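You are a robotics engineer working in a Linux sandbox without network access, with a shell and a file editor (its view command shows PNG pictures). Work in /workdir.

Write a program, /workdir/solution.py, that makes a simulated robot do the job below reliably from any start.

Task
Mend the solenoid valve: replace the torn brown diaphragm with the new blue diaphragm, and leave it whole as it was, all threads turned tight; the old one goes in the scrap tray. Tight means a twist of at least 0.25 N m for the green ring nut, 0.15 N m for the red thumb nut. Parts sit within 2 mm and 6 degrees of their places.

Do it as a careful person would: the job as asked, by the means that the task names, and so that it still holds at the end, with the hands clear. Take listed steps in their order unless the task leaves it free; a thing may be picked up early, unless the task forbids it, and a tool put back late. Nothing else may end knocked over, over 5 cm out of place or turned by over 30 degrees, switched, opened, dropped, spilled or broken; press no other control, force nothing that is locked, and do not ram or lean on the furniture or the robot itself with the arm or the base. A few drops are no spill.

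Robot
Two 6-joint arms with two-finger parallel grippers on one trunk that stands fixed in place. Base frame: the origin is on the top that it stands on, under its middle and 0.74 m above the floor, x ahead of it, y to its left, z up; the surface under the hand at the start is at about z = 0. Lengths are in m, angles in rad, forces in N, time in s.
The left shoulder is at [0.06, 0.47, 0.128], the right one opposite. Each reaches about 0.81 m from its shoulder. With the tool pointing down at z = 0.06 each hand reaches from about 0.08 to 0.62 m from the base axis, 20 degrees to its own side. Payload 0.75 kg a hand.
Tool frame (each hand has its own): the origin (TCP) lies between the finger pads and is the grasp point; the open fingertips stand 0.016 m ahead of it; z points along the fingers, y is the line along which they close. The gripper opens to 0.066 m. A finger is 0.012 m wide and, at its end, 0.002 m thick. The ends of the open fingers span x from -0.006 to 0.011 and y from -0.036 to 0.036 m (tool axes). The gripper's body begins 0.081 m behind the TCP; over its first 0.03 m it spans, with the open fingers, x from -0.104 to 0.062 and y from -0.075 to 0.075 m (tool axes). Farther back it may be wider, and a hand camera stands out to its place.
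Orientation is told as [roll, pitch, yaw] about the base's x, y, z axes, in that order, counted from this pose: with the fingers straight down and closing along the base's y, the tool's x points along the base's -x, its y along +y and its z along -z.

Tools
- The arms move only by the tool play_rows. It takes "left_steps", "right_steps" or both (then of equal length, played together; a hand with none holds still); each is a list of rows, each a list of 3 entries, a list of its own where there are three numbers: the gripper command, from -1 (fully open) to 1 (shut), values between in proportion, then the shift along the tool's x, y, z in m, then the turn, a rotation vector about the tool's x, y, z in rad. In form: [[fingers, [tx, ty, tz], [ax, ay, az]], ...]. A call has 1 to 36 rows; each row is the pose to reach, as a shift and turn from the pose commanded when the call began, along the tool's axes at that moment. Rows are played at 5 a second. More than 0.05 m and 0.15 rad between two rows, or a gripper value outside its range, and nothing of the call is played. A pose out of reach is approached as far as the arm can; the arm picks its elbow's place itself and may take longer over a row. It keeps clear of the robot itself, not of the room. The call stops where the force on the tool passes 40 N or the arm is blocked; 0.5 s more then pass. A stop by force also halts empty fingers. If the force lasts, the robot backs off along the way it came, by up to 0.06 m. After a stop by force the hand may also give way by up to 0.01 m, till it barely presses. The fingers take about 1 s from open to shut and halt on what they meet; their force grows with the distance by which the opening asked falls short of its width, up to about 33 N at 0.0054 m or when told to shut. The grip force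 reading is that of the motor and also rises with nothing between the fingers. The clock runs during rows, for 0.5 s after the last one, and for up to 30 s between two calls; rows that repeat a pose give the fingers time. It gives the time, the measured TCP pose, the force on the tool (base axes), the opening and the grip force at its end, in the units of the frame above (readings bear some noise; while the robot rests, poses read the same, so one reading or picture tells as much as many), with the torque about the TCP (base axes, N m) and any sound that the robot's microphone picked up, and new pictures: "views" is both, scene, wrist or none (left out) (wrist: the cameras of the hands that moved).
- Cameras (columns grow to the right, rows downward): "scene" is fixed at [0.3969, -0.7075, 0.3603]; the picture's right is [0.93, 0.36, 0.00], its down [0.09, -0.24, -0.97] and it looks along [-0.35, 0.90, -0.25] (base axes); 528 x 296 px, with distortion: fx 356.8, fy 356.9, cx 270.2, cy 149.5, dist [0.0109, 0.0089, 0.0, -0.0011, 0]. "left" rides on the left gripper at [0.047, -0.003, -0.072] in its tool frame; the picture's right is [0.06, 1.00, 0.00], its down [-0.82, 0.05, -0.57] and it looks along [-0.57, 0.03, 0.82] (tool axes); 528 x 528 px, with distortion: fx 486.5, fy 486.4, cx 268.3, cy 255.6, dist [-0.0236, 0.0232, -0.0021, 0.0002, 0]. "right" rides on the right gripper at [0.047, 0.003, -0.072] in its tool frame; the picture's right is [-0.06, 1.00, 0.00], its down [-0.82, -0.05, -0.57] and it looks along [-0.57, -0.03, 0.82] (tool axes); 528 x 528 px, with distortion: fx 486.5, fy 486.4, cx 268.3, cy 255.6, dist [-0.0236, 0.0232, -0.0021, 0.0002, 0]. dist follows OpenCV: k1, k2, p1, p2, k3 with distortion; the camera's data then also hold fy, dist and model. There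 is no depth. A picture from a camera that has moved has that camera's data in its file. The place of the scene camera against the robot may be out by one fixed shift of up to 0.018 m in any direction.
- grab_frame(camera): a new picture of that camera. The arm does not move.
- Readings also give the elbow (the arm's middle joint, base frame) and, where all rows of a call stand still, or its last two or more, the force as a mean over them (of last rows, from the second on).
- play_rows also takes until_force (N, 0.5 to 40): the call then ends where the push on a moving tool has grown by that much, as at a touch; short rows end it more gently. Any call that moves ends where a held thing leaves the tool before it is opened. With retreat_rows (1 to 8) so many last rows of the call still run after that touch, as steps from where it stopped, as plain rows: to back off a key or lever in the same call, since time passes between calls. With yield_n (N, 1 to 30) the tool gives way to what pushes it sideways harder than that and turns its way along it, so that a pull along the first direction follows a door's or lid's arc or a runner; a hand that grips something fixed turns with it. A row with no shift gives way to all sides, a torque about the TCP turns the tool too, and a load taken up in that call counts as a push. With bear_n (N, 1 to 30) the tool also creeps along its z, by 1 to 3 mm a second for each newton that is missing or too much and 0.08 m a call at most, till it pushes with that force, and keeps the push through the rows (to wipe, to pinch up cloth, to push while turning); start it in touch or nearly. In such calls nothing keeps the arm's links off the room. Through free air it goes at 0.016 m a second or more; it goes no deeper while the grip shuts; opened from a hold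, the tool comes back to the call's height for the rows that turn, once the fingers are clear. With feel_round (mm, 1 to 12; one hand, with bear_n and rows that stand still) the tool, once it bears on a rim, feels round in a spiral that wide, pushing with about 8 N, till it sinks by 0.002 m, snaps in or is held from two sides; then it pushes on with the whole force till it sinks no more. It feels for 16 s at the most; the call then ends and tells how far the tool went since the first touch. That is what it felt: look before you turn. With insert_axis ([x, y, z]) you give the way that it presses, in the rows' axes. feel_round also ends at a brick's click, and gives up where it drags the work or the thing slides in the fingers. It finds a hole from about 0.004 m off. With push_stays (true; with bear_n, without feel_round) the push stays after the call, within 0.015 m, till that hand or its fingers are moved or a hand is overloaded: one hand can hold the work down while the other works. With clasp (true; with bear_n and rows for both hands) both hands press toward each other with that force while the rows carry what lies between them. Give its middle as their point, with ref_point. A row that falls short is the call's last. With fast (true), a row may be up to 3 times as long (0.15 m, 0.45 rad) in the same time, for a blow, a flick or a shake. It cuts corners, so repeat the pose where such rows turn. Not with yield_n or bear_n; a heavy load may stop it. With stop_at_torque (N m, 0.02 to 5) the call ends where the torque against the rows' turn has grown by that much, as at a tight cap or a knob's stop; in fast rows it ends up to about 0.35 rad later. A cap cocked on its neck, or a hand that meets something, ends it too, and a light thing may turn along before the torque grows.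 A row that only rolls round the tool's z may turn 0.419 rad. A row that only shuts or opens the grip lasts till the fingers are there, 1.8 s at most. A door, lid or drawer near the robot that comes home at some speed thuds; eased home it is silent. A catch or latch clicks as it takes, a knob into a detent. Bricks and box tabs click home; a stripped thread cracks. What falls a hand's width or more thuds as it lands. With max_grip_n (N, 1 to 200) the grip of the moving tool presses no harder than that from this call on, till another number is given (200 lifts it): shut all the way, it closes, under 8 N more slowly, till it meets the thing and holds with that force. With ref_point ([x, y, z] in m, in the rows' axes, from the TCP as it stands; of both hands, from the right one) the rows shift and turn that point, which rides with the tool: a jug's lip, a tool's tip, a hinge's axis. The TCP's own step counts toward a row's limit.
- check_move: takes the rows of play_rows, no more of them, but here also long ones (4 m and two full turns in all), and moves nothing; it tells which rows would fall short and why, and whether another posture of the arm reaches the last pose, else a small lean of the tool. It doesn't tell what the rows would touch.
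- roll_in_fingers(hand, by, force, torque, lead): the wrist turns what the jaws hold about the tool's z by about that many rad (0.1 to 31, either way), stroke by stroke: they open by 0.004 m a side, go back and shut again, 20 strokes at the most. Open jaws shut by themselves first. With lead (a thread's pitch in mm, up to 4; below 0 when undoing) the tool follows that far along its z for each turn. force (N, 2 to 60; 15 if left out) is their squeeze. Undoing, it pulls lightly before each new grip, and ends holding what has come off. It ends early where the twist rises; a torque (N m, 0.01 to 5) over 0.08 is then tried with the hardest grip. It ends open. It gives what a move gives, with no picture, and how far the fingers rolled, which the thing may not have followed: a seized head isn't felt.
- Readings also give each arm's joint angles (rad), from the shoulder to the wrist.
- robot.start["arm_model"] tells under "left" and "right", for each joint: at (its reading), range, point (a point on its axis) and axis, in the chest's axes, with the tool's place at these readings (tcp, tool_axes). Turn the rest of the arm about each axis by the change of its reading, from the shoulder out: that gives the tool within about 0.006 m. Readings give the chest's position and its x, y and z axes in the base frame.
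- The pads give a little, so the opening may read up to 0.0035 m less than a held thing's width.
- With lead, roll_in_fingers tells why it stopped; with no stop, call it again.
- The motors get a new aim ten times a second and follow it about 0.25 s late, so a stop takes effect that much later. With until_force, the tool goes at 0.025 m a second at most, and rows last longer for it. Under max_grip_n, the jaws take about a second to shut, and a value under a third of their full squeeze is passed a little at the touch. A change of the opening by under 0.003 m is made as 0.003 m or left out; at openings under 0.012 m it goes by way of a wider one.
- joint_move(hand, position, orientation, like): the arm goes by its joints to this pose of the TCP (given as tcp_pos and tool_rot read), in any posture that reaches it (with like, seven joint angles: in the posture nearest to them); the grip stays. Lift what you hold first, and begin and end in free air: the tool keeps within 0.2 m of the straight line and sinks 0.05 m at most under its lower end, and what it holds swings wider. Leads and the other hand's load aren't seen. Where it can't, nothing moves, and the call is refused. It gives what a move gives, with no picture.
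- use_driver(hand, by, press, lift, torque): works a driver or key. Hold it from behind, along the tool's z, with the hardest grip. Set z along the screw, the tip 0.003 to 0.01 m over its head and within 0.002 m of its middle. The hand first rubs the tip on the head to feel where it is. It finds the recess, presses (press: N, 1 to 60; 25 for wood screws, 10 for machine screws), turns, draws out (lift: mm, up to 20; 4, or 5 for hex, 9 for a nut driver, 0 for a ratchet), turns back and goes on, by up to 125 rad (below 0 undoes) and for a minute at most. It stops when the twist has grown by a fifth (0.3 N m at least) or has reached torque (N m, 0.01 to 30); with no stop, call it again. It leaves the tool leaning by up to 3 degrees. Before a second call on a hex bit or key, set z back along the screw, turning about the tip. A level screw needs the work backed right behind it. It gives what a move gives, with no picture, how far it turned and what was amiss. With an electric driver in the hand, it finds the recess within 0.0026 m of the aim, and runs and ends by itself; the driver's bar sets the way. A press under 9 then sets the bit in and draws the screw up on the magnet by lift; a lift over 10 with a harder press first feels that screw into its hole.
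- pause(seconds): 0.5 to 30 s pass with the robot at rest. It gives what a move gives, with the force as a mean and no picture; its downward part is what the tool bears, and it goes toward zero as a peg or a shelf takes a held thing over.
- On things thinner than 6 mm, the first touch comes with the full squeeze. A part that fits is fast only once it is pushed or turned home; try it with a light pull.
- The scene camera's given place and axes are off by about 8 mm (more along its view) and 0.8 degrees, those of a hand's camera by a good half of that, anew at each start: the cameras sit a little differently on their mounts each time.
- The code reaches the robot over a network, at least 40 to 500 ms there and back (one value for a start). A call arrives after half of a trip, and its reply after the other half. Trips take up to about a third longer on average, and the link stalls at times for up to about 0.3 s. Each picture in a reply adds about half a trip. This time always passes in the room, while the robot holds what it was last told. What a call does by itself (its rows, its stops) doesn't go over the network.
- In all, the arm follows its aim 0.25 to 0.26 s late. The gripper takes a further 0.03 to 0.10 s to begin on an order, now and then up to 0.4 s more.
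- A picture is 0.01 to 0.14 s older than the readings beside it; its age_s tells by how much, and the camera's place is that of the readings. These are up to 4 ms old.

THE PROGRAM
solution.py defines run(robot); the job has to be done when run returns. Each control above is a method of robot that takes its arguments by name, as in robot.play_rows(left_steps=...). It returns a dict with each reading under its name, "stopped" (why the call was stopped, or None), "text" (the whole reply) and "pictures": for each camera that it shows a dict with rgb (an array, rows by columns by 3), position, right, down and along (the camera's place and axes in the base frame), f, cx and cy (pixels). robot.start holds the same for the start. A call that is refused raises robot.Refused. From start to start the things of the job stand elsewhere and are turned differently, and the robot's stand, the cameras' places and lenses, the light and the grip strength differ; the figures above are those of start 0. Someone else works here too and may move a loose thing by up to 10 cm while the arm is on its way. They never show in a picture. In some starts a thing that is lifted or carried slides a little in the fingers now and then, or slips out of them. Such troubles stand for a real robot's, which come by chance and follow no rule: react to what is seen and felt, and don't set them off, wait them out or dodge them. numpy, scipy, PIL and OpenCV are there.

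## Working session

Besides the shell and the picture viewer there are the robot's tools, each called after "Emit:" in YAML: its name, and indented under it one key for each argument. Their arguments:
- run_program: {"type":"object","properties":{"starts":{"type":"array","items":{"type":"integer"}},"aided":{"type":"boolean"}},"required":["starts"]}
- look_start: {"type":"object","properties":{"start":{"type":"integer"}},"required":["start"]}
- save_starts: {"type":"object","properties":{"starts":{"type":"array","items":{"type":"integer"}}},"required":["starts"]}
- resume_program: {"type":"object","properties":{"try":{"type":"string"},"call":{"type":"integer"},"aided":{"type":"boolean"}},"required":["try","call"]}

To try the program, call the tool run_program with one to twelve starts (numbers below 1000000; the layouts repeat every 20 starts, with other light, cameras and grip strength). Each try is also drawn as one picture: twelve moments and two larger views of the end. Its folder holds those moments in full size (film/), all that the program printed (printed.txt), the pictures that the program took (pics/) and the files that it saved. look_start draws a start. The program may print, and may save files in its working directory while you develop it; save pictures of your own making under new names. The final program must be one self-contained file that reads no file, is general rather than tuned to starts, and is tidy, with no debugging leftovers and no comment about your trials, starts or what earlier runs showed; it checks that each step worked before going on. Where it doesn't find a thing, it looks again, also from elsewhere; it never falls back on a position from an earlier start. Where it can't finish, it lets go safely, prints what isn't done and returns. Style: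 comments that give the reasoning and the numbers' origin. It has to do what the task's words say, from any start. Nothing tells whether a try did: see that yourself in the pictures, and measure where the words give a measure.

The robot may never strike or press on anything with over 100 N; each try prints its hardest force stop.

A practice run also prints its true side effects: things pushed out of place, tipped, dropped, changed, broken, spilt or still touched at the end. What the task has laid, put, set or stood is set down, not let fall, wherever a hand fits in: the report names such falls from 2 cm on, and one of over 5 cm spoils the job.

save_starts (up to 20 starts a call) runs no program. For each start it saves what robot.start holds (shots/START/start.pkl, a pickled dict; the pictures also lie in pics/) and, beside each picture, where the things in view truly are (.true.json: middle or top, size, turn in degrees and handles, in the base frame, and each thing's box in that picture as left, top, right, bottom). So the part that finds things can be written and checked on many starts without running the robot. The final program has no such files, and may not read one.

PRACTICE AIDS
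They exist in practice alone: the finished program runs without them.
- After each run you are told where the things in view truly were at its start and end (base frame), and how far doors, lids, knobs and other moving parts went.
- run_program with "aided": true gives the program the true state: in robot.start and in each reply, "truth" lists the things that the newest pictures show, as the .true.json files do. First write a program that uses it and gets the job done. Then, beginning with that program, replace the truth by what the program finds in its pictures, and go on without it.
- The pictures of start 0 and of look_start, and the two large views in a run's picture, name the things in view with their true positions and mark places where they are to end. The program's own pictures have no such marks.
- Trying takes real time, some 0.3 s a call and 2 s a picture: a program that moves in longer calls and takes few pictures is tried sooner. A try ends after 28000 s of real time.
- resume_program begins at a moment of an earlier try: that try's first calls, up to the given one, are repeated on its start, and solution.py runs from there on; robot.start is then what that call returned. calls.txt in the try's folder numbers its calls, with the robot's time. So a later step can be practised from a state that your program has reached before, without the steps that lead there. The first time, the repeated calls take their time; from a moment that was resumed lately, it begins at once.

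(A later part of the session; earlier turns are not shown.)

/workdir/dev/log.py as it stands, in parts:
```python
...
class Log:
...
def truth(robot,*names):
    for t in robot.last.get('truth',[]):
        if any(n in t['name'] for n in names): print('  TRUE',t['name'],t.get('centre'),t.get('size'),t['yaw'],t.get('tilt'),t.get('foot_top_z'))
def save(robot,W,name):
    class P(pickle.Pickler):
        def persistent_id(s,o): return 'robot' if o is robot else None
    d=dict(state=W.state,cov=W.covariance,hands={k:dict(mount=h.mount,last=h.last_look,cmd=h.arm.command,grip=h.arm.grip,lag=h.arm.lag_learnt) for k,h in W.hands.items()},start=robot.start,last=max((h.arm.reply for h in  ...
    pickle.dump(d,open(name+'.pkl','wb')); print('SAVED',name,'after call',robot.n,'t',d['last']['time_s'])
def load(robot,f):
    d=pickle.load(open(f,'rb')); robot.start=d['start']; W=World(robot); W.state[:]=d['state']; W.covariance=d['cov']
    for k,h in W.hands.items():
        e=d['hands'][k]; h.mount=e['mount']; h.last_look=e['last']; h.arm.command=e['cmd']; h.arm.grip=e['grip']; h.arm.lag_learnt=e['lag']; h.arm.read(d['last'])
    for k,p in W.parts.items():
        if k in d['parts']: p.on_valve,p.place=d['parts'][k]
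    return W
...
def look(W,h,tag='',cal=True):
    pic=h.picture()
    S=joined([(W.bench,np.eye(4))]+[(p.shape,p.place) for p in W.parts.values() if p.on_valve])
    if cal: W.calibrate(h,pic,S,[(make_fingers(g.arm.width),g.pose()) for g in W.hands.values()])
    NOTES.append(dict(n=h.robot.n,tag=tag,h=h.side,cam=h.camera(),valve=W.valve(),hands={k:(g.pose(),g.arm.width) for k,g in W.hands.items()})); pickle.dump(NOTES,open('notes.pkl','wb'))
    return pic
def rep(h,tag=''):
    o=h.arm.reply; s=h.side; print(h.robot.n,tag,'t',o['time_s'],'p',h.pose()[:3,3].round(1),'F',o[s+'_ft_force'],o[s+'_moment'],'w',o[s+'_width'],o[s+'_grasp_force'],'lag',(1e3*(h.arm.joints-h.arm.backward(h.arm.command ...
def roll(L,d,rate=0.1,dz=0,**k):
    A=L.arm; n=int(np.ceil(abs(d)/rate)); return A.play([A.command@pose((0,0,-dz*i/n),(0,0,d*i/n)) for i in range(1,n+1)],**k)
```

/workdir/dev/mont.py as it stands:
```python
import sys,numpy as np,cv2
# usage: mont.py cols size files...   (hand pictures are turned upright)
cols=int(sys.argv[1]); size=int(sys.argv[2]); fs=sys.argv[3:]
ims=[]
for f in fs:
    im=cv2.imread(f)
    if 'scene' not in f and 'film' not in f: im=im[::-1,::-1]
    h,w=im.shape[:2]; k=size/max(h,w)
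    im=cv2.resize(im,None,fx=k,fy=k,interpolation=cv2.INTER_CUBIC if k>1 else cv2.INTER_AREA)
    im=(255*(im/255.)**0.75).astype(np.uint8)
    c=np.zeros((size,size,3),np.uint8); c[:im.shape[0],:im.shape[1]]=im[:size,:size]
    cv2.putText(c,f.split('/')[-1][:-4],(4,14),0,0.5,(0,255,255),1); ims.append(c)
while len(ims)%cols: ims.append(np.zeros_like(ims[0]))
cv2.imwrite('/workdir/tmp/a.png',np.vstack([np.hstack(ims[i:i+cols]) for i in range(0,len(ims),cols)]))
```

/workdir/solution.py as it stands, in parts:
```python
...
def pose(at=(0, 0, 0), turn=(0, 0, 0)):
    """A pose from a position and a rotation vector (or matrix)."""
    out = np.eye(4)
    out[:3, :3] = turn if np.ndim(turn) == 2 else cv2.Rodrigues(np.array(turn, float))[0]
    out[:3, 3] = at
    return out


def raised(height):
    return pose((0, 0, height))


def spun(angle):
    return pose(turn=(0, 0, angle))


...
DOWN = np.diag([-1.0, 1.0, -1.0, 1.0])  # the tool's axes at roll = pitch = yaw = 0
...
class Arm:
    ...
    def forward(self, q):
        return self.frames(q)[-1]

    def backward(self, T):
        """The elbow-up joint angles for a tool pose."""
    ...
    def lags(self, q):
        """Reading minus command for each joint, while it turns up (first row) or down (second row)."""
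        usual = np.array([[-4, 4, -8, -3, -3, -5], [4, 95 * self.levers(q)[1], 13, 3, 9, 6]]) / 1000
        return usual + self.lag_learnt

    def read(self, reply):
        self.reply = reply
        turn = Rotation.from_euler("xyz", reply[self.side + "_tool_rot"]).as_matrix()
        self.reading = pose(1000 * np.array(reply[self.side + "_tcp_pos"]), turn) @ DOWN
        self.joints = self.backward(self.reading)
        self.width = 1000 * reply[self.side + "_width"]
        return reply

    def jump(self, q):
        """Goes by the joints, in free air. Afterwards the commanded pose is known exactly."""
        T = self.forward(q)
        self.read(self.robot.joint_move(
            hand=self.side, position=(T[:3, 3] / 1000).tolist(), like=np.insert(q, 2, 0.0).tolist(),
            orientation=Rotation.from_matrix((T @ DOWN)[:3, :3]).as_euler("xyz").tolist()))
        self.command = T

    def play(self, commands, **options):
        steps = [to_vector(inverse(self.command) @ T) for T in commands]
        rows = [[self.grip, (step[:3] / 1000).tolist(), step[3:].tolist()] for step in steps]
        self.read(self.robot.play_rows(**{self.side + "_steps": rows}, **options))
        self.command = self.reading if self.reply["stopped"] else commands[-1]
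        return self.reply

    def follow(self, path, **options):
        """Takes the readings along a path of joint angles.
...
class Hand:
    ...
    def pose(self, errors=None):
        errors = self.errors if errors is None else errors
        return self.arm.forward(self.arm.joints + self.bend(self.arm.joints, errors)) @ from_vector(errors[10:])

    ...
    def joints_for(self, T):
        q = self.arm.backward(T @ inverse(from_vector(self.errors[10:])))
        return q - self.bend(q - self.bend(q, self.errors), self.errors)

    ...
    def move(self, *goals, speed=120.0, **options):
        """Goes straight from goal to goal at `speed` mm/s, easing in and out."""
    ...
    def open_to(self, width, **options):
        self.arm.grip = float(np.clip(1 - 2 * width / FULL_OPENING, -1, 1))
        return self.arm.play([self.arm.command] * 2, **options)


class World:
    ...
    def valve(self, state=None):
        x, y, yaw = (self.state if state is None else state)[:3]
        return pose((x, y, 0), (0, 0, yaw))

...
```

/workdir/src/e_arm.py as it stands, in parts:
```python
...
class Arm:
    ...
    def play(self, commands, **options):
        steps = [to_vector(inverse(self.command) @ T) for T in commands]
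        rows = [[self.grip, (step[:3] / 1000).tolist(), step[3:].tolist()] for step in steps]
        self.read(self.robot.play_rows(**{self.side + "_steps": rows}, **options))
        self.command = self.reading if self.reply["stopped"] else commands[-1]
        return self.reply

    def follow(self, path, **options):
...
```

```bash
cd /workdir && python dev/mont.py 3 520 runs/013_start1/pics/*.png; python - <<'EOF'
import pickle,numpy as np
np.set_printoptions(precision=3,suppress=True,linewidth=200)
d=pickle.load(open('/workdir/runs/013_start1/s3.pkl','rb'))
print(d['state'][3:].reshape(2,-1)); print(np.sqrt(np.diag(d['cov']))[3:].reshape(2,-1))
EOF
```

```text
[[-0.029  0.    -0.     0.055  0.018  0.048 -0.011  0.008 -0.004 -0.052  0.417 -0.421  0.276  0.003 -0.    -0.001]
 [-0.002  0.025 -0.021 -0.027  0.031 -0.017 -0.023  0.03  -0.005 -0.074 -0.204 -0.796  1.494 -0.005 -0.004 -0.001]]
[[0.001 0.005 0.014 0.002 0.002 0.002 0.008 0.045 0.029 0.05  0.33  0.39  0.513 0.002 0.002 0.002]
 [0.002 0.005 0.015 0.002 0.003 0.004 0.012 0.045 0.029 0.052 0.687 0.558 0.528 0.002 0.002 0.003]]
```

View /workdir/tmp/a.png

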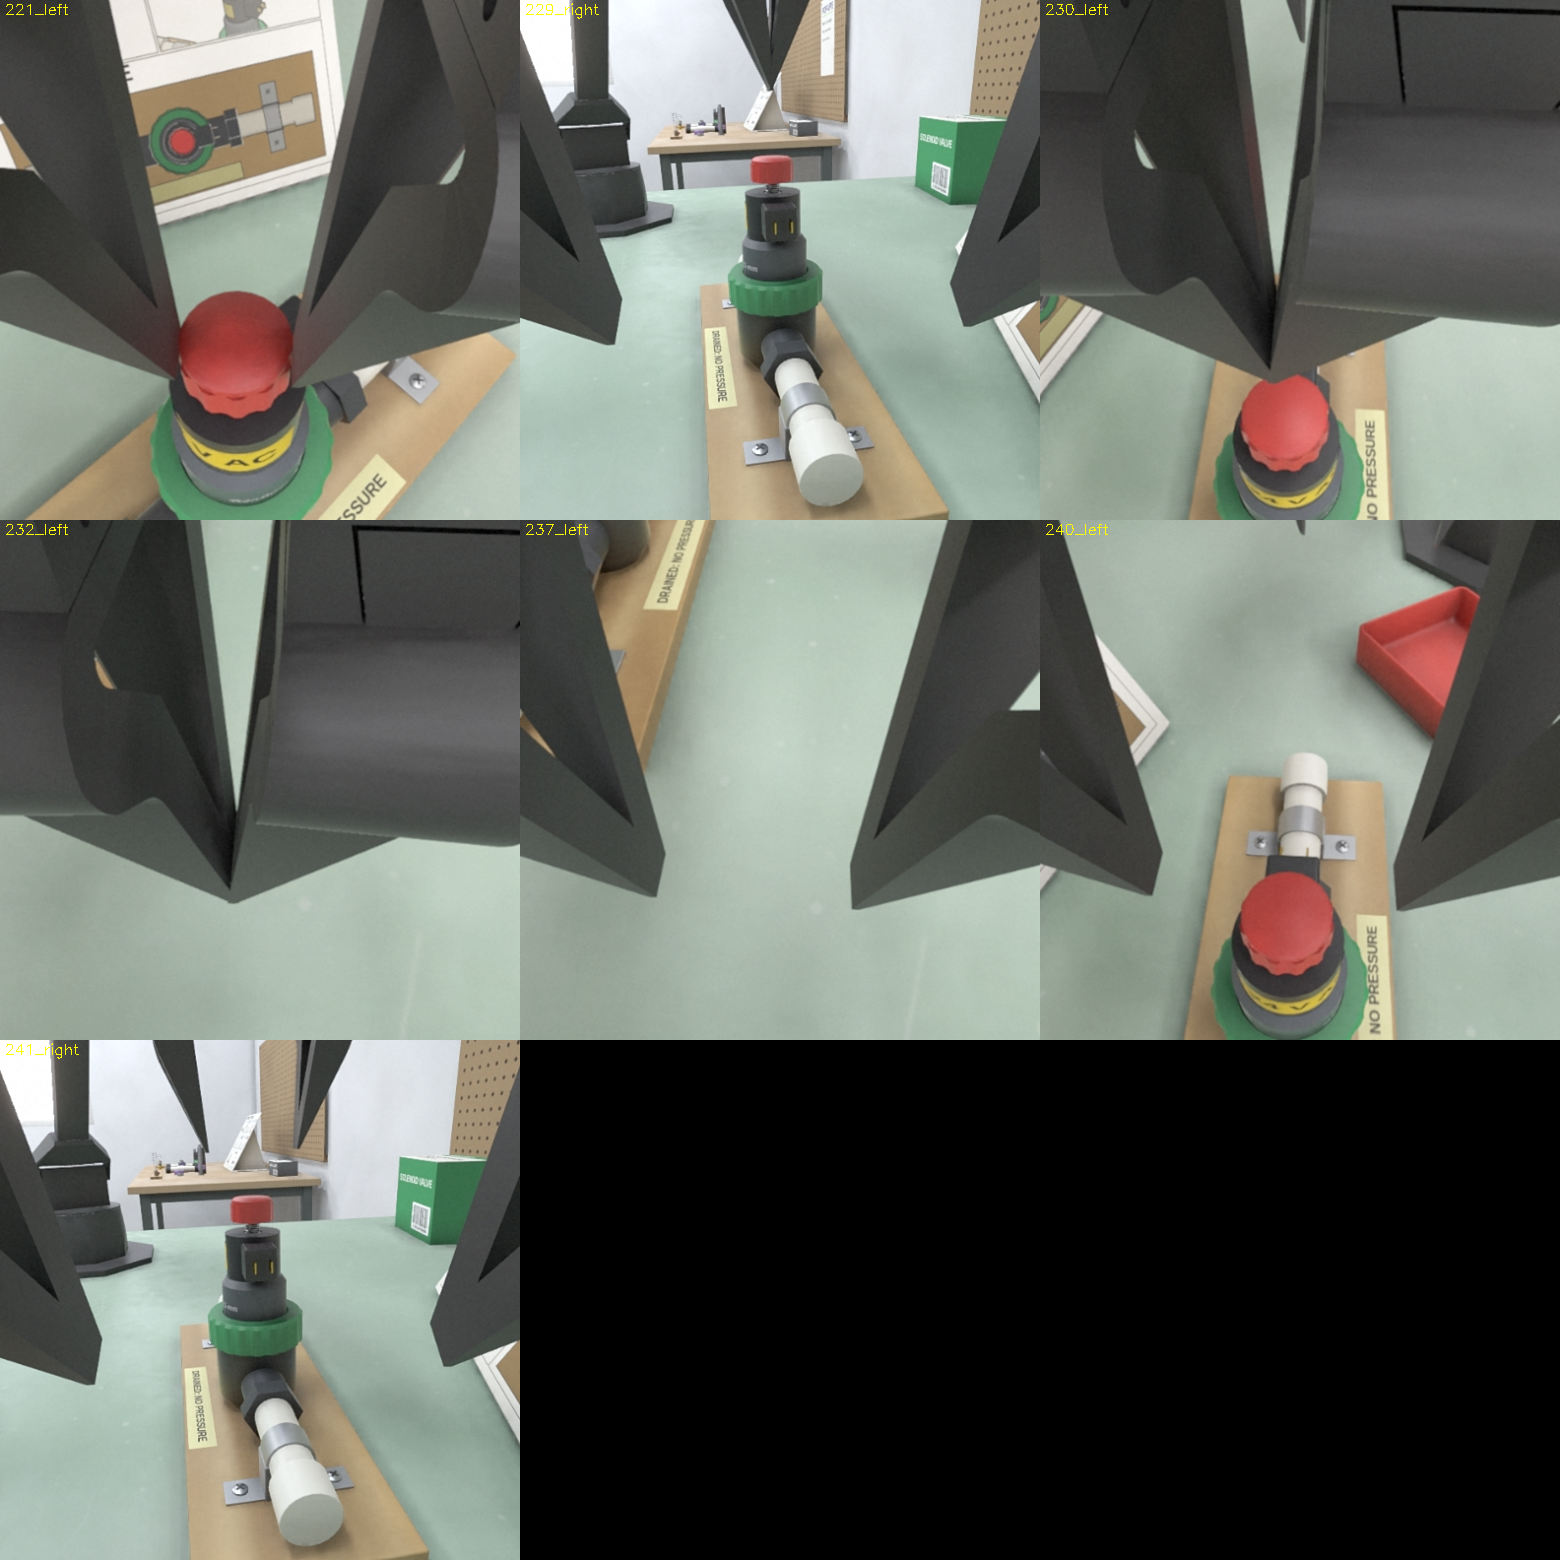

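```bash
cd /workdir && cat >> dev/log.py <<'EOF'
def G(at,z,yaw=-np.pi/2): return pose((at[0],at[1],z))@spun(yaw)@DOWN
def relax(L):
    A=L.arm; return A.play([A.forward(A.joints-A.lags(A.joints).mean(0))])
def pull(L,d=6):
    A=L.arm; z=L.pose()[2,3]; q=A.joints
    A.follow([A.backward(raised(d*k)@A.reading) for k in (0.5,1)]); return L.pose()[2,3]-z
EOF
cat > dev/e7.py <<'EOF'
def run(robot):
    robot=Log(robot); W=load(robot,'/workdir/runs/013_start1/s3.pkl')
    L=W.hands['left']; R=W.hands['right']; A=L.arm
    A.lag_learnt[:]=0; A.learn_lags=lambda *a:None
    v=W.valve()[:3,3]
    L.open_to(34); L.move(G(v,175)); L.move(G(v,148),speed=20); rep(L); L.open_to(0); look(W,R)
    for i in range(12):
        roll(L,-0.8,0.4); up=pull(L); rep(L,'up %.1f'%up); truth(robot,'thumb')
        if up>3: break
        relax(L); L.open_to(34); roll(L,0.8,0.4); L.open_to(0)
    L.move(raised(30)@L.pose()); L.move(G(v,185)); look(W,R); look(W,L)
    P=(150,200)
    L.move(G(P,185),G(P,50)); look(W,L,cal=False); L.move(G(P,22),speed=20); rep(L); truth(robot,'thumb'); L.open_to(40); L.move(G(P,60)); look(W,L,cal=False); truth(robot,'thumb')
    L.open_to(50); L.move(G(P,185),G(v,185)); look(W,L); look(W,R)
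    save(robot,W,'s3')
EOF
cat src/*.py dev/log.py dev/e7.py > solution.py; tail -1 runs/013_start1/calls.txt
```

```text
204 254.9 s grab_frame
```

Emit:
resume_program:
  try: "runs/013_start1"
  call: 204
  aided: true

```text
start 1: the program ran to its end; ended at 293 s after 27 calls; force stops 0; side effects: none; picture: runs/014_start1/film.png
truly, at the start (base frame, m): new blue diaphragm middle [0.289, 0.274, 0.013], turned 39.0 degrees; grey valve bonnet middle [0.25, 0.0, 0.097], turned -90.0 degrees; solenoid coil middle [0.25, -0.009, 0.11], turned -90.0 degrees; green ring nut middle [0.25, 0.0, 0.065], turned -90.0 degrees; red thumb nut middle [0.25, 0.0, 0.13], turned -90.0 degrees; scrap tray top [0.139, -0.252, 0.004], turned -56.0 degrees; leaflet middle [0.513, -0.024, 0.133], turned -110.0 degrees; scrap tray middle [0.139, -0.252, 0.018], turned -56.0 degrees
truly, at the end (base frame, m): new blue diaphragm middle [0.289, 0.274, 0.013], turned 39.0 degrees; grey valve bonnet middle [0.25, 0.0, 0.097], turned -90.0 degrees; solenoid coil middle [0.25, -0.009, 0.11], turned -90.0 degrees; green ring nut middle [0.25, 0.0, 0.065], turned -90.0 degrees; red thumb nut middle [0.25, 0.0, 0.137], turned -120.0 degrees; scrap tray top [0.139, -0.252, 0.004], turned -56.0 degrees; scrap tray middle [0.139, -0.252, 0.018], turned -56.0 degrees; leaflet middle [0.513, -0.024, 0.133], turned -110.0 degrees
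3  t 260.7 p [250.2   0.2 153.9] F [-5.2, 14.5, -4.6] [-0.33, -0.12, -0.01] w 0.0344 0.0 lag [  2. -12.  -1.   2.   1.   6.]
 cal right 0.4 0.87 560 [ 0.1  0.2 -0.1] [ 0.04 -0.01 -0.02]
7 up 0.9 t 264.4 p [249.3   0.3 153.9] F [-10.9, 26.3, -23.0] [-0.36, -0.37, 0.01] w 0.0238 22.7 lag [ 3. 14. 17.  2. -7.  1.]
  TRUE red thumb nut [0.25, 0.0, 0.137] [0.025, 0.024, 0.013] -165.0 0 [0.131, 0.144]
STOPPED 13 stopped in row 3 (left hand): the held thing left the tool; the commanded pose is now the measured one
13 up 7.6 t 271.8 p [249.7  -1.1 163. ] F [-3.9, 9.9, -5.1] [-0.34, -0.22, 0.02] w 0.0 19.0 lag [0. 0. 0. 0. 0. 0.]
  TRUE red thumb nut [0.25, 0.0, 0.137] [0.025, 0.024, 0.013] -120.0 0 [0.131, 0.144]
 cal right 0.4 0.87 563 [ 0.  0. -0.] [ 0.02 -0.   -0.  ]
 cal left 0.6 0.79 356 [-0.  -0.3  0. ] [-0.03  0.01 -0.03]
20  t 284.0 p [152.8 197.5  27.4] F [0.9, -3.7, 7.3] [0.46, 0.06, -0.02] w 0.0 18.8 lag [ -1. -16.  -7.  -5.   0.  -1.]
  TRUE red thumb nut [0.25, 0.0, 0.137] [0.025, 0.024, 0.013] -120.0 0 [0.131, 0.144]
  TRUE red thumb nut [0.25, 0.0, 0.137] [0.025, 0.024, 0.013] -120.0 0 [0.131, 0.144]
 cal left 0.5 0.86 559 [-0. -0.  0.] [ 0.02  0.02 -0.03]
 cal right 0.4 0.87 563 [0. 0. 0.] [ 0.02 -0.   -0.  ]
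SAVED s3 after call 27 t 292.6
```

```bash
cd /workdir && cat > dev/e8.py <<'EOF'
def run(robot):
    robot=Log(robot); W=load(robot,'/workdir/runs/014_start1/s3.pkl')
    L=W.hands['left']; R=W.hands['right']; A=L.arm
    A.lag_learnt[:]=0; A.learn_lags=lambda *a:None
    v=W.valve()[:3,3]
    def updown():
        for i in range(2):
            L.move(G(v,200),speed=20); rep(L,'up'); L.move(G(v,170),speed=20); rep(L,'dn')
    updown()
    A.read(robot.pause(seconds=10)); rep(L,'pause')
    A.jump(L.joints_for(G(v,180))); rep(L,'jump')
    updown()
    L.move(G(v,200),speed=20); rep(L,'up'); A.read(robot.pause(seconds=10)); rep(L,'pause')
    for i in range(3): roll(L,1.5,0.4); roll(L,-1.5,0.4); rep(L,'roll')
    L.open_to(0)
    L.move(G(v,145),speed=20,until_force=8); rep(L,'touch')
    updown()
    A.jump(L.joints_for(G(v,180))); rep(L,'jump')
    updown()
    save(robot,W,'s3')
EOF
cat src/*.py dev/log.py dev/e8.py > solution.py; tail -1 runs/014_start1/calls.txt
```

```text
231 292.9 s grab_frame
```

Emit:
resume_program:
  try: "runs/014_start1"
  call: 231
  aided: true

```text
start 1: the program ran to its end; ended at 372 s after 29 calls; force stops 0; side effects: none; picture: runs/015_start1/film.png
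truly, at the start (base frame, m): new blue diaphragm middle [0.289, 0.274, 0.013], turned 39.0 degrees; grey valve bonnet middle [0.25, 0.0, 0.097], turned -90.0 degrees; solenoid coil middle [0.25, -0.009, 0.11], turned -90.0 degrees; green ring nut middle [0.25, 0.0, 0.065], turned -90.0 degrees; red thumb nut middle [0.25, 0.0, 0.13], turned -90.0 degrees; scrap tray top [0.139, -0.252, 0.004], turned -56.0 degrees; leaflet middle [0.513, -0.024, 0.133], turned -110.0 degrees; scrap tray middle [0.139, -0.252, 0.018], turned -56.0 degrees
truly, at the end (base frame, m): new blue diaphragm middle [0.289, 0.274, 0.013], turned 39.0 degrees; grey valve bonnet middle [0.25, 0.0, 0.097], turned -90.0 degrees; solenoid coil middle [0.25, -0.009, 0.11], turned -90.0 degrees; green ring nut middle [0.25, 0.0, 0.065], turned -90.0 degrees; red thumb nut middle [0.25, 0.0, 0.137], turned -120.0 degrees; scrap tray top [0.139, -0.252, 0.004], turned -56.0 degrees; scrap tray middle [0.139, -0.252, 0.018], turned -56.0 degrees; leaflet middle [0.513, -0.024, 0.133], turned -110.0 degrees
t 317.4 p [251.1   0.4 197.3] F [-9.4, 25.2, -11.1] [-0.37, -0.24, 0.02] w 0.0501 0.2 lag [ 0.  8. 15.  1. -3. -1.]
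8 dn t 320.0 p [250.1   1.1 171.1] F [10.9, -27.1, 7.4] [0.39, 0.25, -0.01] w 0.0501 0.0 lag [-6. 43. -3.  4.  8. -4.]
9 up t 322.8 p [250.2  -0.1 197.7] F [-8.6, 26.2, -11.0] [-0.4, -0.04, -0.07] w 0.0501 0.0 lag [-4.  4. 20.  2. -9. -2.]
10 dn t 325.4 p [247.9  -0.1 170.9] F [9.0, -25.6, 7.8] [0.44, 0.08, -0.02] w 0.0501 0.1 lag [ 0. 43. -2. -1.  6. -4.]
11 up t 328.2 p [250.4   1.1 199.1] F [-9.6, 26.2, -11.2] [-0.43, -0.05, 0.02] w 0.0501 0.1 lag [ 3.  4. 16.  1. -1.  7.]
12 pause t 338.7 p [250.5   1.1 199.1] F [-10.2, 25.0, -11.7] [-0.46, -0.09, 0.0] w 0.0501 0.0 lag [ 3.  4. 16.  1. -1.  7.]
14 roll t 341.6 p [252.2  -0.2 198.3] F [-3.7, 7.9, -2.6] [-0.36, -0.15, 0.0] w 0.0501 0.0 lag [  1.   8.  13.   0.  -7. -14.]
16 roll t 344.3 p [252.    0.1 198. ] F [-3.6, 10.7, -2.9] [0.06, 0.1, -0.01] w 0.0501 0.0 lag [ 2. 13.  4. -2.  4. -6.]
18 roll t 347.1 p [252.6   0.  197.8] F [2.4, -6.3, 5.1] [0.34, 0.01, 0.0] w 0.0501 0.1 lag [ -0.  14.   4.   2.   3. -15.]
STOPPED 20 stopped in row 2 (left hand): the force on the tool changed by as much as was asked; the commanded pose now lies on the row's line, as far along as the tool got
20 touch t 350.8 p [252.4   0.1 197.9] F [-6.1, 15.0, -8.2] [-0.37, -0.24, 0.02] w 0.0 25.5 lag [0. 0. 0. 0. 0. 0.]
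21 up t 351.7 p [249.7   2.1 211.8] F [10.6, -27.2, 9.9] [0.35, 0.13, -0.03] w 0.0 26.1 lag [-3. 16.  7. -2. -5. -6.]
22 dn t 355.1 p [249.9   0.3 176.3] F [3.0, -9.0, 8.0] [0.48, 0.07, 0.07] w 0.0 26.4 lag [  2. -12.  -2.  -5.   1.   0.]
23 up t 357.6 p [250.1   0.8 209.5] F [-8.8, 23.2, -11.1] [-0.36, -0.25, 0.03] w 0.0 25.7 lag [  4. -15.  13.  -6.  -6.   4.]
24 dn t 360.8 p [250.9   0.7 178.7] F [2.5, -4.7, 7.5] [0.38, 0.17, 0.04] w 0.0 25.6 lag [  2. -16.  -4.  -3.   2.  -2.]
25 jump t 361.6 p [250.5   1.7 172.3] F [-8.3, 25.3, -9.3] [-0.38, -0.17, -0.04] w 0.0 25.6 lag [-3.  4. 19.  1. -8.  3.]
26 up t 364.2 p [247.9  -0.1 195. ] F [-6.9, 19.2, -7.1] [-0.14, -0.19, -0.01] w 0.0 26.0 lag [  1.   5.  28.  -0. -11.   3.]
27 dn t 366.7 p [250.7   0.6 171.2] F [8.4, -24.2, 6.6] [0.46, 0.08, 0.02] w 0.0 25.4 lag [ 2. 47. -9. -2. 11. -5.]
28 up t 369.5 p [250.   -0.  198.5] F [-10.5, 25.4, -11.6] [-0.37, -0.2, 0.02] w 0.0 25.7 lag [-5.  6. 15.  4. -4.  3.]
29 dn t 372.3 p [248.4   0.7 168.9] F [10.1, -26.2, 6.4] [0.38, 0.19, 0.05] w 0.0 25.6 lag [-1. 38. 14.  1. -7.  3.]
SAVED s3 after call 29 t 372.3
```

```bash
cd /workdir && python - <<'EOF'
import re
p='/workdir/src/e_arm.py'; s=open(p).read()
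s=s.replace('''        self.read(self.robot.play_rows(**{self.side + "_steps": rows}, **options))
        self.command = self.reading if self.reply["stopped"] else commands[-1]
        return self.reply
''','''        reply = self.read(self.robot.play_rows(**{self.side + "_steps": rows}, **options))
        self.command = commands[-1]
        if reply["stopped"]:
            self.jump(self.joints - self.lags(self.joints).mean(0))
        return reply
''')
open(p,'w').write(s)
p='/workdir/dev/log.py'; s=open(p).read()
s=s.replace("h.arm.lag_learnt=e['lag'];","h.arm.learn_lags=lambda *a:None;")
open(p,'w').write(s)
EOF
sed -i 's#runs/013_start1/s3#runs/015_start1/s3#; s/L.move(G(v,175)); /L.move(G(v,185)); /' dev/e7.py
cat src/*.py dev/log.py dev/e7.py > solution.py; tail -1 runs/015_start1/calls.txt
```

```text
260 372.3 s play_rows
```

Emit:
resume_program:
  try: "runs/015_start1"
  call: 260
  aided: true

```text
start 1: the program ran to its end; ended at 402 s after 21 calls; force stops 0; side effects: none; picture: runs/016_start1/film.png
truly, at the start (base frame, m): new blue diaphragm middle [0.289, 0.274, 0.013], turned 39.0 degrees; grey valve bonnet middle [0.25, 0.0, 0.097], turned -90.0 degrees; solenoid coil middle [0.25, -0.009, 0.11], turned -90.0 degrees; green ring nut middle [0.25, 0.0, 0.065], turned -90.0 degrees; red thumb nut middle [0.25, 0.0, 0.13], turned -90.0 degrees; scrap tray top [0.139, -0.252, 0.004], turned -56.0 degrees; leaflet middle [0.513, -0.024, 0.133], turned -110.0 degrees; scrap tray middle [0.139, -0.252, 0.018], turned -56.0 degrees
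truly, at the end (base frame, m): new blue diaphragm middle [0.289, 0.274, 0.013], turned 39.0 degrees; grey valve bonnet middle [0.25, 0.0, 0.097], turned -90.0 degrees; solenoid coil middle [0.25, -0.009, 0.11], turned -90.0 degrees; green ring nut middle [0.25, 0.0, 0.065], turned -90.0 degrees; red thumb nut middle [0.153, 0.202, 0.007], turned -125.0 degrees; scrap tray top [0.139, -0.252, 0.004], turned -56.0 degrees; scrap tray middle [0.139, -0.252, 0.018], turned -56.0 degrees; leaflet middle [0.513, -0.024, 0.133], turned -110.0 degrees
3  t 377.6 p [248.6   0.2 142.3] F [-5.9, 17.0, -4.4] [-0.4, -0.09, -0.08] w 0.0339 0.1 lag [-2. 12. -3. -2.  8.  2.]
 cal right 0.4 0.87 567 [-0.   0.2  0. ] [ 0.02  0.   -0.01]
7 up 6.8 t 381.6 p [248.9  -0.5 148.8] F [-0.9, 2.8, -9.6] [-0.37, -0.26, -0.02] w 0.023 22.4 lag [-3. 51.  7.  1.  2. -1.]
  TRUE red thumb nut [0.249, 0.0, 0.144] [0.025, 0.024, 0.013] -78.0 0 [0.138, 0.151]
 cal right 0.4 0.87 567 [-0.  0. -0.] [ 0.01 -0.   -0.  ]
 cal left 0.6 0.67 486 [ 0.1  0.1 -0. ] [0.05 0.01 0.04]
14  t 393.5 p [150.4 201.   22. ] F [-0.1, -3.0, 7.3] [0.4, 0.17, 0.16] w 0.023 22.2 lag [ 2.  0. -3. -5.  5.  8.]
  TRUE red thumb nut [0.152, 0.201, 0.018] [0.025, 0.024, 0.013] -123.0 1 [0.011, 0.024]
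  TRUE red thumb nut [0.153, 0.202, 0.007] [0.025, 0.024, 0.013] -125.0 0 [0.0, 0.013]
 cal left 0.5 0.90 591 [ 0.  -0.1  0. ] [-0.03 -0.01  0.03]
 cal right 0.4 0.88 569 [-0.  0. -0.] [ 0. -0. -0.]
SAVED s3 after call 21 t 401.7
```

```bash
cd /workdir && cat > dev/e9.py <<'EOF'
def run(robot):
    robot=Log(robot); W=load(robot,'/workdir/runs/016_start1/s3.pkl')
    L=W.hands['left']; R=W.hands['right']; A=L.arm
    v=W.valve()[:3,3]
    L.move(G(v,118),speed=20); rep(L); L.open_to(0,max_grip_n=20); rep(L); truth(robot,'coil'); look(W,L)
    W.parts['coil'].on_valve=False
    L.move(G(v,175),speed=30); rep(L); truth(robot,'coil','bonnet'); look(W,R); look(W,L)
    P=(90,170)
    L.move(G(P,175),G(P,50)); L.move(G(P,21),speed=20); rep(L); truth(robot,'coil'); L.open_to(50); L.move(G(P,70)); look(W,L,cal=False); truth(robot,'coil')
    L.open_to(66); L.move(G(P,175),G(v,175)); look(W,L); L.move(G(v,175,-3.0)); L.move(G(v,110,-3.0),speed=40); look(W,L); L.move(G(v,75,-3.0),speed=20); rep(L); look(W,L); look(W,R)
    L.open_to(0,max_grip_n=200); rep(L)
    for d in (0.03,0.03,0.04,0.1,0.3,2.5):
        roll(L,-d,0.2); rep(L); truth(robot,'ring','bonnet')
    save(robot,W,'s4')
EOF
cat src/*.py dev/log.py dev/e9.py > solution.py; tail -1 runs/016_start1/calls.txt
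```

```text
281 401.9 s grab_frame
```

Emit:
resume_program:
  try: "runs/016_start1"
  call: 281
  aided: true

```text
start 1: the program ran to its end; ended at 447 s after 27 calls; force stops 0; side effects: tv ring is still touched; picture: runs/017_start1/film.png
truly, at the start (base frame, m): new blue diaphragm middle [0.289, 0.274, 0.013], turned 39.0 degrees; grey valve bonnet middle [0.25, 0.0, 0.097], turned -90.0 degrees; solenoid coil middle [0.25, -0.009, 0.11], turned -90.0 degrees; green ring nut middle [0.25, 0.0, 0.065], turned -90.0 degrees; red thumb nut middle [0.25, 0.0, 0.13], turned -90.0 degrees; scrap tray top [0.139, -0.252, 0.004], turned -56.0 degrees; leaflet middle [0.513, -0.024, 0.133], turned -110.0 degrees; scrap tray middle [0.139, -0.252, 0.018], turned -56.0 degrees
truly, at the end (base frame, m): new blue diaphragm middle [0.289, 0.274, 0.013], turned 39.0 degrees; grey valve bonnet middle [0.25, 0.0, 0.097], turned -90.0 degrees; solenoid coil middle [0.091, 0.163, 0.013], turned -91.0 degrees; green ring nut middle [0.25, 0.0, 0.066], turned 81.0 degrees; red thumb nut middle [0.153, 0.202, 0.007], turned -125.0 degrees; scrap tray top [0.139, -0.252, 0.004], turned -56.0 degrees; scrap tray middle [0.139, -0.252, 0.018], turned -56.0 degrees; leaflet middle [0.513, -0.024, 0.133], turned -110.0 degrees
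0.0308 19.0 lag [ 4.  1. -1. -2.  4.  3.]
  TRUE solenoid coil [0.091, 0.163, 0.018] [0.052, 0.031, 0.026] -90.0 0 [0.004, 0.031]
  TRUE solenoid coil [0.091, 0.163, 0.013] [0.052, 0.031, 0.026] -91.0 0 [0.0, 0.027]
 cal left 1.0 0.93 592 [ 0.7  0.2 -0.1] [ 0.17 -0.01 -0.01]
 cal left 1.7 0.73 431 [-0.4  0.3  0.5] [-0.02  0.03  0.13]
18  t 438.4 p [250.2   1.2  72.9] F [1.6, -5.1, 6.8] [0.41, 0.1, 0.01] w 0.0658 0.1 lag [ 1.  5. -2.  0.  5.  2.]
 cal left 0.7 0.54 332 [0.3 0.4 0.1] [-0.01 -0.25  0.06]
 cal right 0.4 0.91 471 [0. 0. 0.] [-0.02 -0.   -0.  ]
21  t 440.0 p [250.2   0.3  72.4] F [-3.2, 7.7, 3.4] [-0.48, -0.03, 0.01] w 0.0591 33.0 lag [ 2.  3.  2. -0. -4.  3.]
22  t 440.8 p [250.2   0.3  72.4] F [-4.0, 12.3, 0.5] [-0.25, -0.01, -0.34] w 0.0591 33.1 lag [  2.   3.   2.  -0.  -3. -24.]
  TRUE grey valve bonnet [0.25, 0.0, 0.097] [0.052, 0.052, 0.071] -90.0 0 [0.061, 0.132]
  TRUE green ring nut [0.25, 0.0, 0.065] [0.061, 0.061, 0.018] -90.0 0 [0.056, 0.074]
23  t 441.5 p [250.2   0.3  72.4] F [-4.9, 15.4, -0.4] [-0.42, -0.14, -0.25] w 0.0591 32.8 lag [  2.   3.   2.  -0.  -3. -17.]
  TRUE grey valve bonnet [0.25, 0.0, 0.097] [0.052, 0.052, 0.071] -90.0 0 [0.061, 0.132]
  TRUE green ring nut [0.25, 0.0, 0.065] [0.061, 0.061, 0.018] -88.0 0 [0.056, 0.074]
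24  t 442.3 p [250.2   0.3  72.4] F [-6.5, 16.5, 0.1] [-0.68, -0.26, -0.18] w 0.0591 32.5 lag [  2.   5.   0.  -1.  -1. -10.]
  TRUE grey valve bonnet [0.25, 0.0, 0.097] [0.052, 0.052, 0.071] -90.0 0 [0.061, 0.132]
  TRUE green ring nut [0.25, 0.0, 0.065] [0.061, 0.061, 0.018] -85.0 0 [0.056, 0.074]
25  t 443.1 p [250.2   0.2  72.5] F [3.5, -9.3, 10.9] [0.49, 0.09, -0.05] w 0.0591 32.6 lag [ 2.  5. -2.  0.  0. -8.]
  TRUE grey valve bonnet [0.25, 0.0, 0.097] [0.052, 0.052, 0.071] -90.0 0 [0.061, 0.132]
  TRUE green ring nut [0.25, 0.0, 0.065] [0.061, 0.061, 0.018] -79.0 0 [0.056, 0.074]
26  t 444.0 p [250.2   0.2  72.6] F [-0.4, -2.2, 7.8] [0.5, 0.12, -0.08] w 0.0591 32.5 lag [  2.   4.  -0.  -0.  -1. -13.]
  TRUE grey valve bonnet [0.25, 0.0, 0.097] [0.052, 0.052, 0.071] -90.0 0 [0.061, 0.132]
  TRUE green ring nut [0.25, 0.0, 0.065] [0.061, 0.061, 0.018] -62.0 0 [0.056, 0.074]
27  t 447.2 p [250.9   0.2  73.6] F [-0.1, -2.3, 9.2] [-0.09, -0.02, -0.02] w 0.0591 33.1 lag [ 2.  2.  0. -2. -2. -8.]
  TRUE grey valve bonnet [0.25, 0.0, 0.097] [0.052, 0.052, 0.071] -90.0 0 [0.061, 0.132]
  TRUE green ring nut [0.25, 0.0, 0.066] [0.061, 0.061, 0.018] 81.0 0 [0.057, 0.075]
SAVED s4 after call 27 t 447.2
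```

```bash
cd /workdir && head -12 runs/017_start1/printed.txt | cut -c1-200; python dev/mont.py 4 450 runs/017_start1/pics/*.png
```

```text
1  t 406.6 p [251.2   0.9 115.3] F [1.2, -4.0, 5.7] [0.43, 0.05, -0.01] w 0.0501 0.1 lag [ 1.  8. -5. -2.  7.  0.]
2  t 408.4 p [251.1   0.4 113.9] F [-2.6, 6.4, 2.9] [-0.26, 0.09, -0.03] w 0.0308 19.4 lag [ 1.  9. -2. -1.  1.  1.]
  TRUE solenoid coil [0.251, -0.009, 0.11] [0.052, 0.031, 0.026] -90.0 0 [0.097, 0.124]
 cal left 1.0 0.80 449 [-0.5  0.6  0.4] [-0.26  0.14  0.04]
4  t 412.0 p [250.6  -0.4 170.9] F [-8.8, 24.3, -10.6] [-0.38, -0.24, 0.05] w 0.0308 19.6 lag [ 2. 12. 14. -1. -5. -0.]
  TRUE grey valve bonnet [0.25, 0.0, 0.097] [0.052, 0.052, 0.071] -90.0 0 [0.061, 0.132]
  TRUE solenoid coil [0.251, -0.009, 0.168] [0.052, 0.031, 0.026] -90.0 1 [0.154, 0.181]
 cal right 0.4 0.89 528 [0. 0. 0.] [-0.02 -0.   -0.01]
 cal left 1.0 0.46 531 [ 0.6  0.  -0. ] [ 0.15  0.01 -0.03]
8  t 419.5 p [ 89.7 171.3  20.4] F [-0.2, -3.8, 6.2] [0.43, -0.05, -0.02] w 0.0308 19.0 lag [ 4.  1. -1. -2.  4.  3.]
  TRUE solenoid coil [0.091, 0.163, 0.018] [0.052, 0.031, 0.026] -90.0 0 [0.004, 0.031]
  TRUE solenoid coil [0.091, 0.163, 0.013] [0.052, 0.031, 0.026] -91.0 0 [0.0, 0.027]
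```

View /workdir/tmp/a.png

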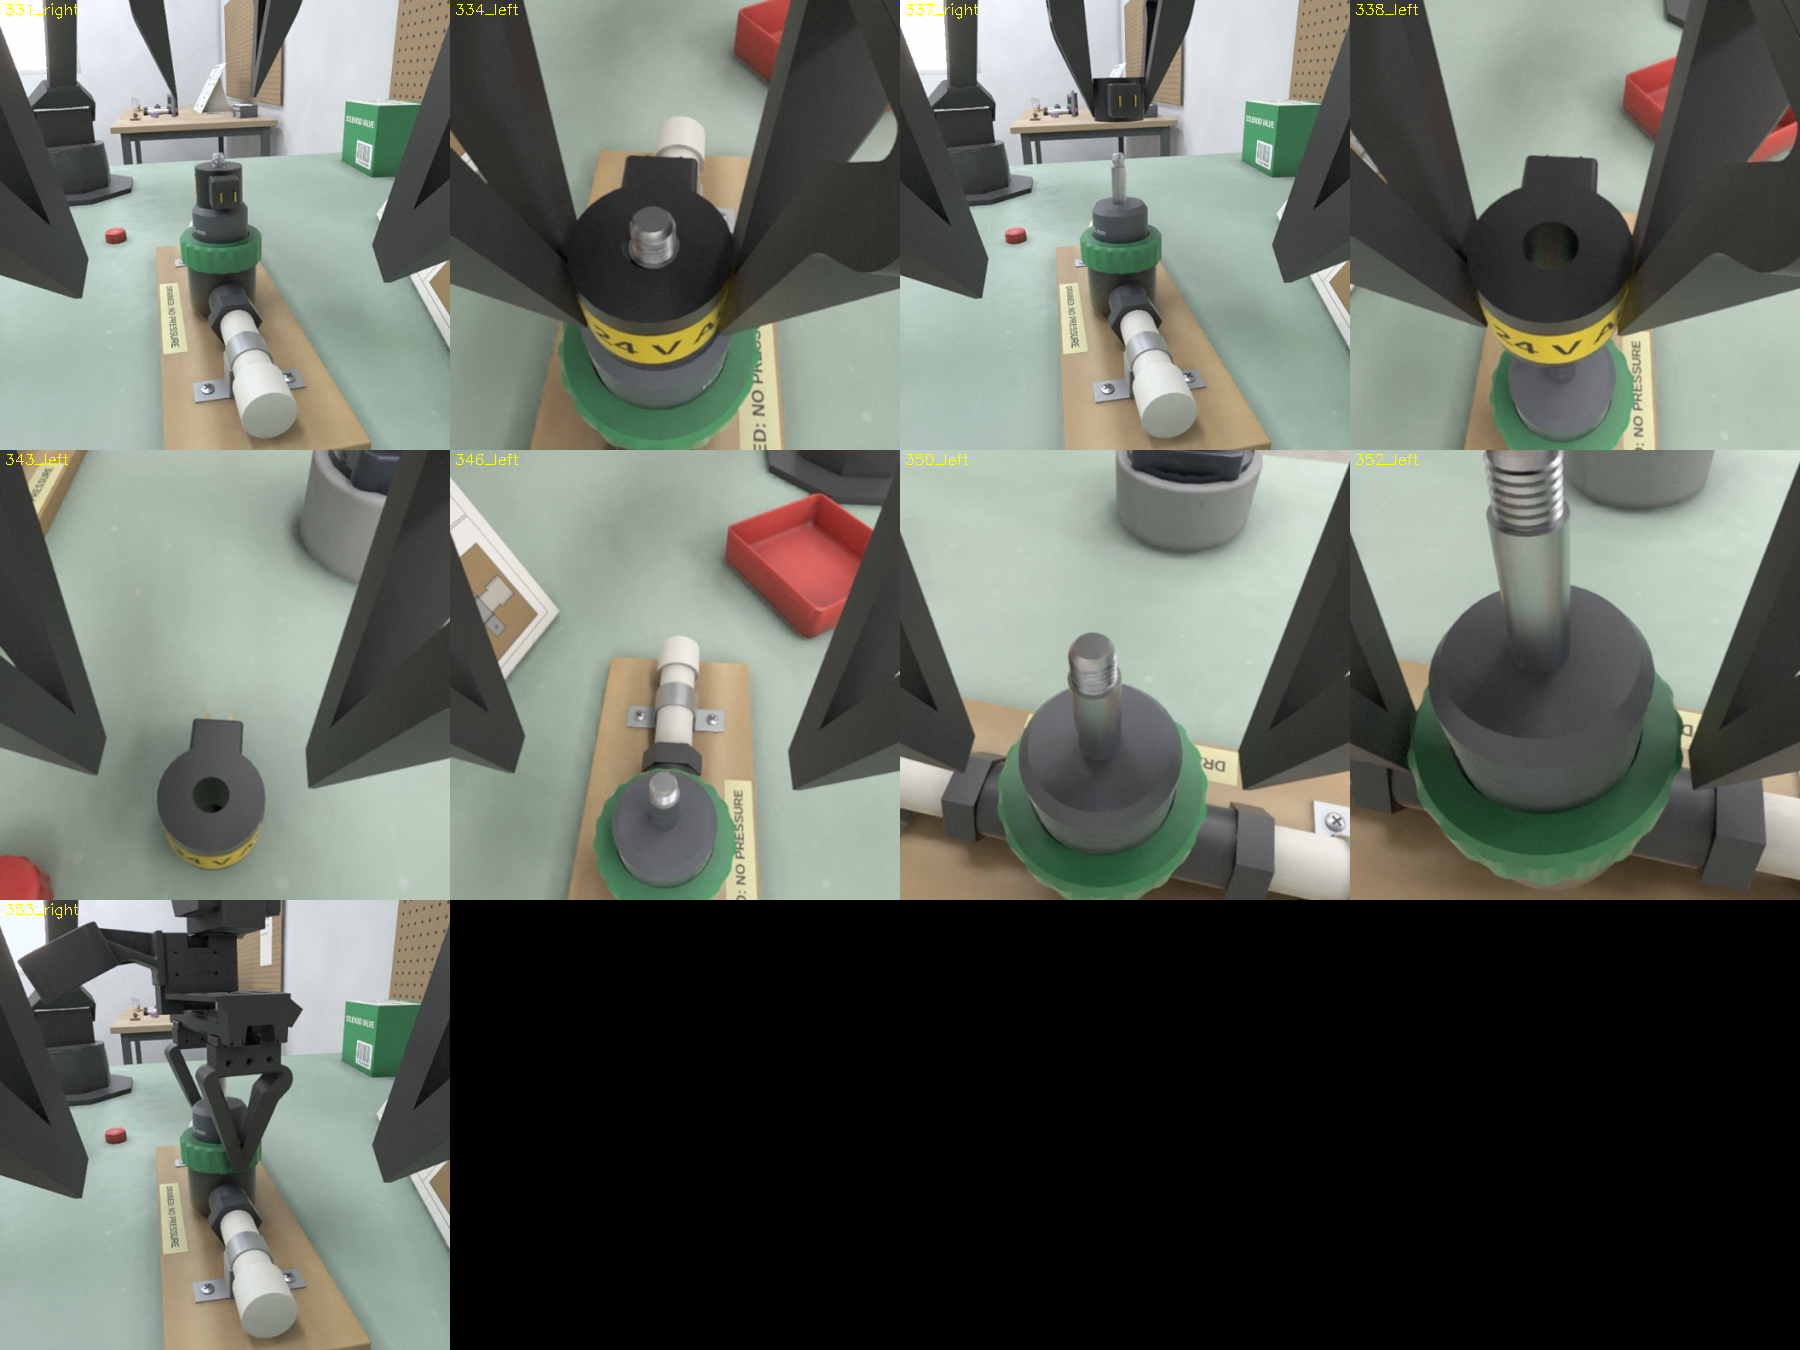

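```bash
cd /workdir && cat > dev/e10.py <<'EOF'
def run(robot):
    robot=Log(robot); W=load(robot,'/workdir/runs/017_start1/s4.pkl')
    L=W.hands['left']; R=W.hands['right']; A=L.arm
    v=W.valve()[:3,3]
    L.open_to(66); roll(L,0.8,0.4)
    for i in range(24):
        L.open_to(66); roll(L,1.57,0.4); L.open_to(0); roll(L,-1.57,0.4); up=pull(L); rep(L,'up %.1f'%up); truth(robot,'ring','bonnet')
        if up>3.5: break
        relax(L)
    look(W,R); look(W,L,cal=False)
    save(robot,W,'s5')
EOF
cat src/*.py dev/log.py dev/e10.py > solution.py; tail -1 runs/017_start1/calls.txt
```

```text
308 447.2 s play_rows
```

Emit:
resume_program:
  try: "runs/017_start1"
  call: 308
  aided: true

```text
start 1: the program ran to its end; ended at 530 s after 69 calls; force stops 0; side effects: none; picture: runs/018_start1/film.png
truly, at the start (base frame, m): new blue diaphragm middle [0.289, 0.274, 0.013], turned 39.0 degrees; grey valve bonnet middle [0.25, 0.0, 0.097], turned -90.0 degrees; solenoid coil middle [0.25, -0.009, 0.11], turned -90.0 degrees; green ring nut middle [0.25, 0.0, 0.065], turned -90.0 degrees; red thumb nut middle [0.25, 0.0, 0.13], turned -90.0 degrees; scrap tray top [0.139, -0.252, 0.004], turned -56.0 degrees; leaflet middle [0.513, -0.024, 0.133], turned -110.0 degrees; scrap tray middle [0.139, -0.252, 0.018], turned -56.0 degrees
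truly, at the end (base frame, m): new blue diaphragm middle [0.289, 0.274, 0.013], turned 39.0 degrees; grey valve bonnet middle [0.251, 0.0, 0.097], turned -96.0 degrees; solenoid coil middle [0.091, 0.163, 0.013], turned -91.0 degrees; green ring nut middle [0.25, 0.0, 0.072], turned -2.0 degrees; red thumb nut middle [0.153, 0.202, 0.007], turned -125.0 degrees; scrap tray top [0.139, -0.252, 0.004], turned -56.0 degrees; scrap tray middle [0.139, -0.252, 0.018], turned -56.0 degrees; leaflet middle [0.513, -0.024, 0.133], turned -110.0 degrees
3   2.9  68. ] F [1.0, -1.9, -13.3] [-0.43, -0.3, -0.01] w 0.0594 32.7 lag [  0.  53.  25.  -3. -20.   4.]
  TRUE grey valve bonnet [0.25, 0.0, 0.097] [0.052, 0.052, 0.071] -90.0 0 [0.061, 0.132]
  TRUE green ring nut [0.25, 0.0, 0.069] [0.061, 0.061, 0.018] 41.0 0 [0.06, 0.078]
31 up 0.0 t 485.3 p [248.7   2.3  68.5] F [-0.8, 2.0, -18.3] [-0.38, -0.29, -0.02] w 0.0594 32.3 lag [  0.  54.  24.  -2. -20.   6.]
  TRUE grey valve bonnet [0.25, 0.0, 0.097] [0.052, 0.052, 0.071] -90.0 0 [0.061, 0.132]
  TRUE green ring nut [0.25, 0.0, 0.07] [0.061, 0.061, 0.018] 108.0 0 [0.061, 0.079]
37 up 0.8 t 492.7 p [247.6   3.6  68. ] F [-4.4, 9.4, -19.4] [-0.3, -0.28, 0.01] w 0.0591 31.7 lag [ -0.  53.  23.   1. -13.   4.]
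  TRUE grey valve bonnet [0.25, 0.0, 0.097] [0.052, 0.052, 0.071] -90.0 0 [0.061, 0.132]
  TRUE green ring nut [0.25, 0.0, 0.07] [0.061, 0.061, 0.018] -164.0 0 [0.061, 0.079]
43 up 0.6 t 500.2 p [246.8   4.5  68.4] F [-4.2, 11.2, -19.6] [-0.43, -0.31, -0.01] w 0.0585 31.8 lag [  0.  54.  21.   0. -14.   4.]
  TRUE grey valve bonnet [0.25, 0.0, 0.097] [0.052, 0.052, 0.071] -90.0 0 [0.061, 0.132]
  TRUE green ring nut [0.25, 0.0, 0.071] [0.061, 0.061, 0.018] -97.0 0 [0.062, 0.08]
49 up 1.4 t 507.7 p [245.6   6.   71.7] F [-6.4, 15.8, -20.4] [-0.4, -0.29, 0.04] w 0.058 31.0 lag [ 1. 54. 18. -0. -7.  5.]
  TRUE grey valve bonnet [0.25, 0.0, 0.097] [0.052, 0.052, 0.071] -90.0 0 [0.061, 0.132]
  TRUE green ring nut [0.25, 0.0, 0.071] [0.061, 0.061, 0.018] -55.0 0 [0.062, 0.08]
55 up 0.1 t 514.7 p [245.3   7.1  72.6] F [-2.3, 9.1, -17.7] [-0.56, -0.03, 0.08] w 0.058 32.4 lag [ -1.  53.  25.  -0. -20.  10.]
  TRUE grey valve bonnet [0.25, 0.0, 0.097] [0.052, 0.052, 0.071] -90.0 0 [0.061, 0.132]
  TRUE green ring nut [0.25, 0.0, 0.072] [0.061, 0.061, 0.018] -22.0 0 [0.063, 0.081]
61 up 1.0 t 521.8 p [240.5  12.9  74.4] F [-5.3, 13.9, -21.7] [-0.43, -0.19, -0.04] w 0.0538 32.2 lag [  2.  51.  24.   2. -14.   4.]
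  TRUE grey valve bonnet [0.25, 0.0, 0.097] [0.052, 0.052, 0.071] -90.0 0 [0.061, 0.132]
  TRUE green ring nut [0.25, 0.0, 0.072] [0.061, 0.061, 0.018] 16.0 0 [0.063, 0.081]
67 up 5.7 t 529.4 p [269.9  30.3  86.7] F [-0.3, 3.5, -8.8] [-0.39, -0.26, 0.01] w 0.0 22.6 lag [-4. 46. 15.  4. -7.  3.]
  TRUE grey valve bonnet [0.251, 0.0, 0.097] [0.052, 0.052, 0.071] -96.0 0 [0.061, 0.132]
  TRUE green ring nut [0.25, 0.0, 0.072] [0.061, 0.061, 0.018] -2.0 0 [0.063, 0.081]
 cal right 0.4 0.76 525 [ 0. -0.  0.] [-0.02 -0.01  0.01]
SAVED s5 after call 69 t 529.4
```

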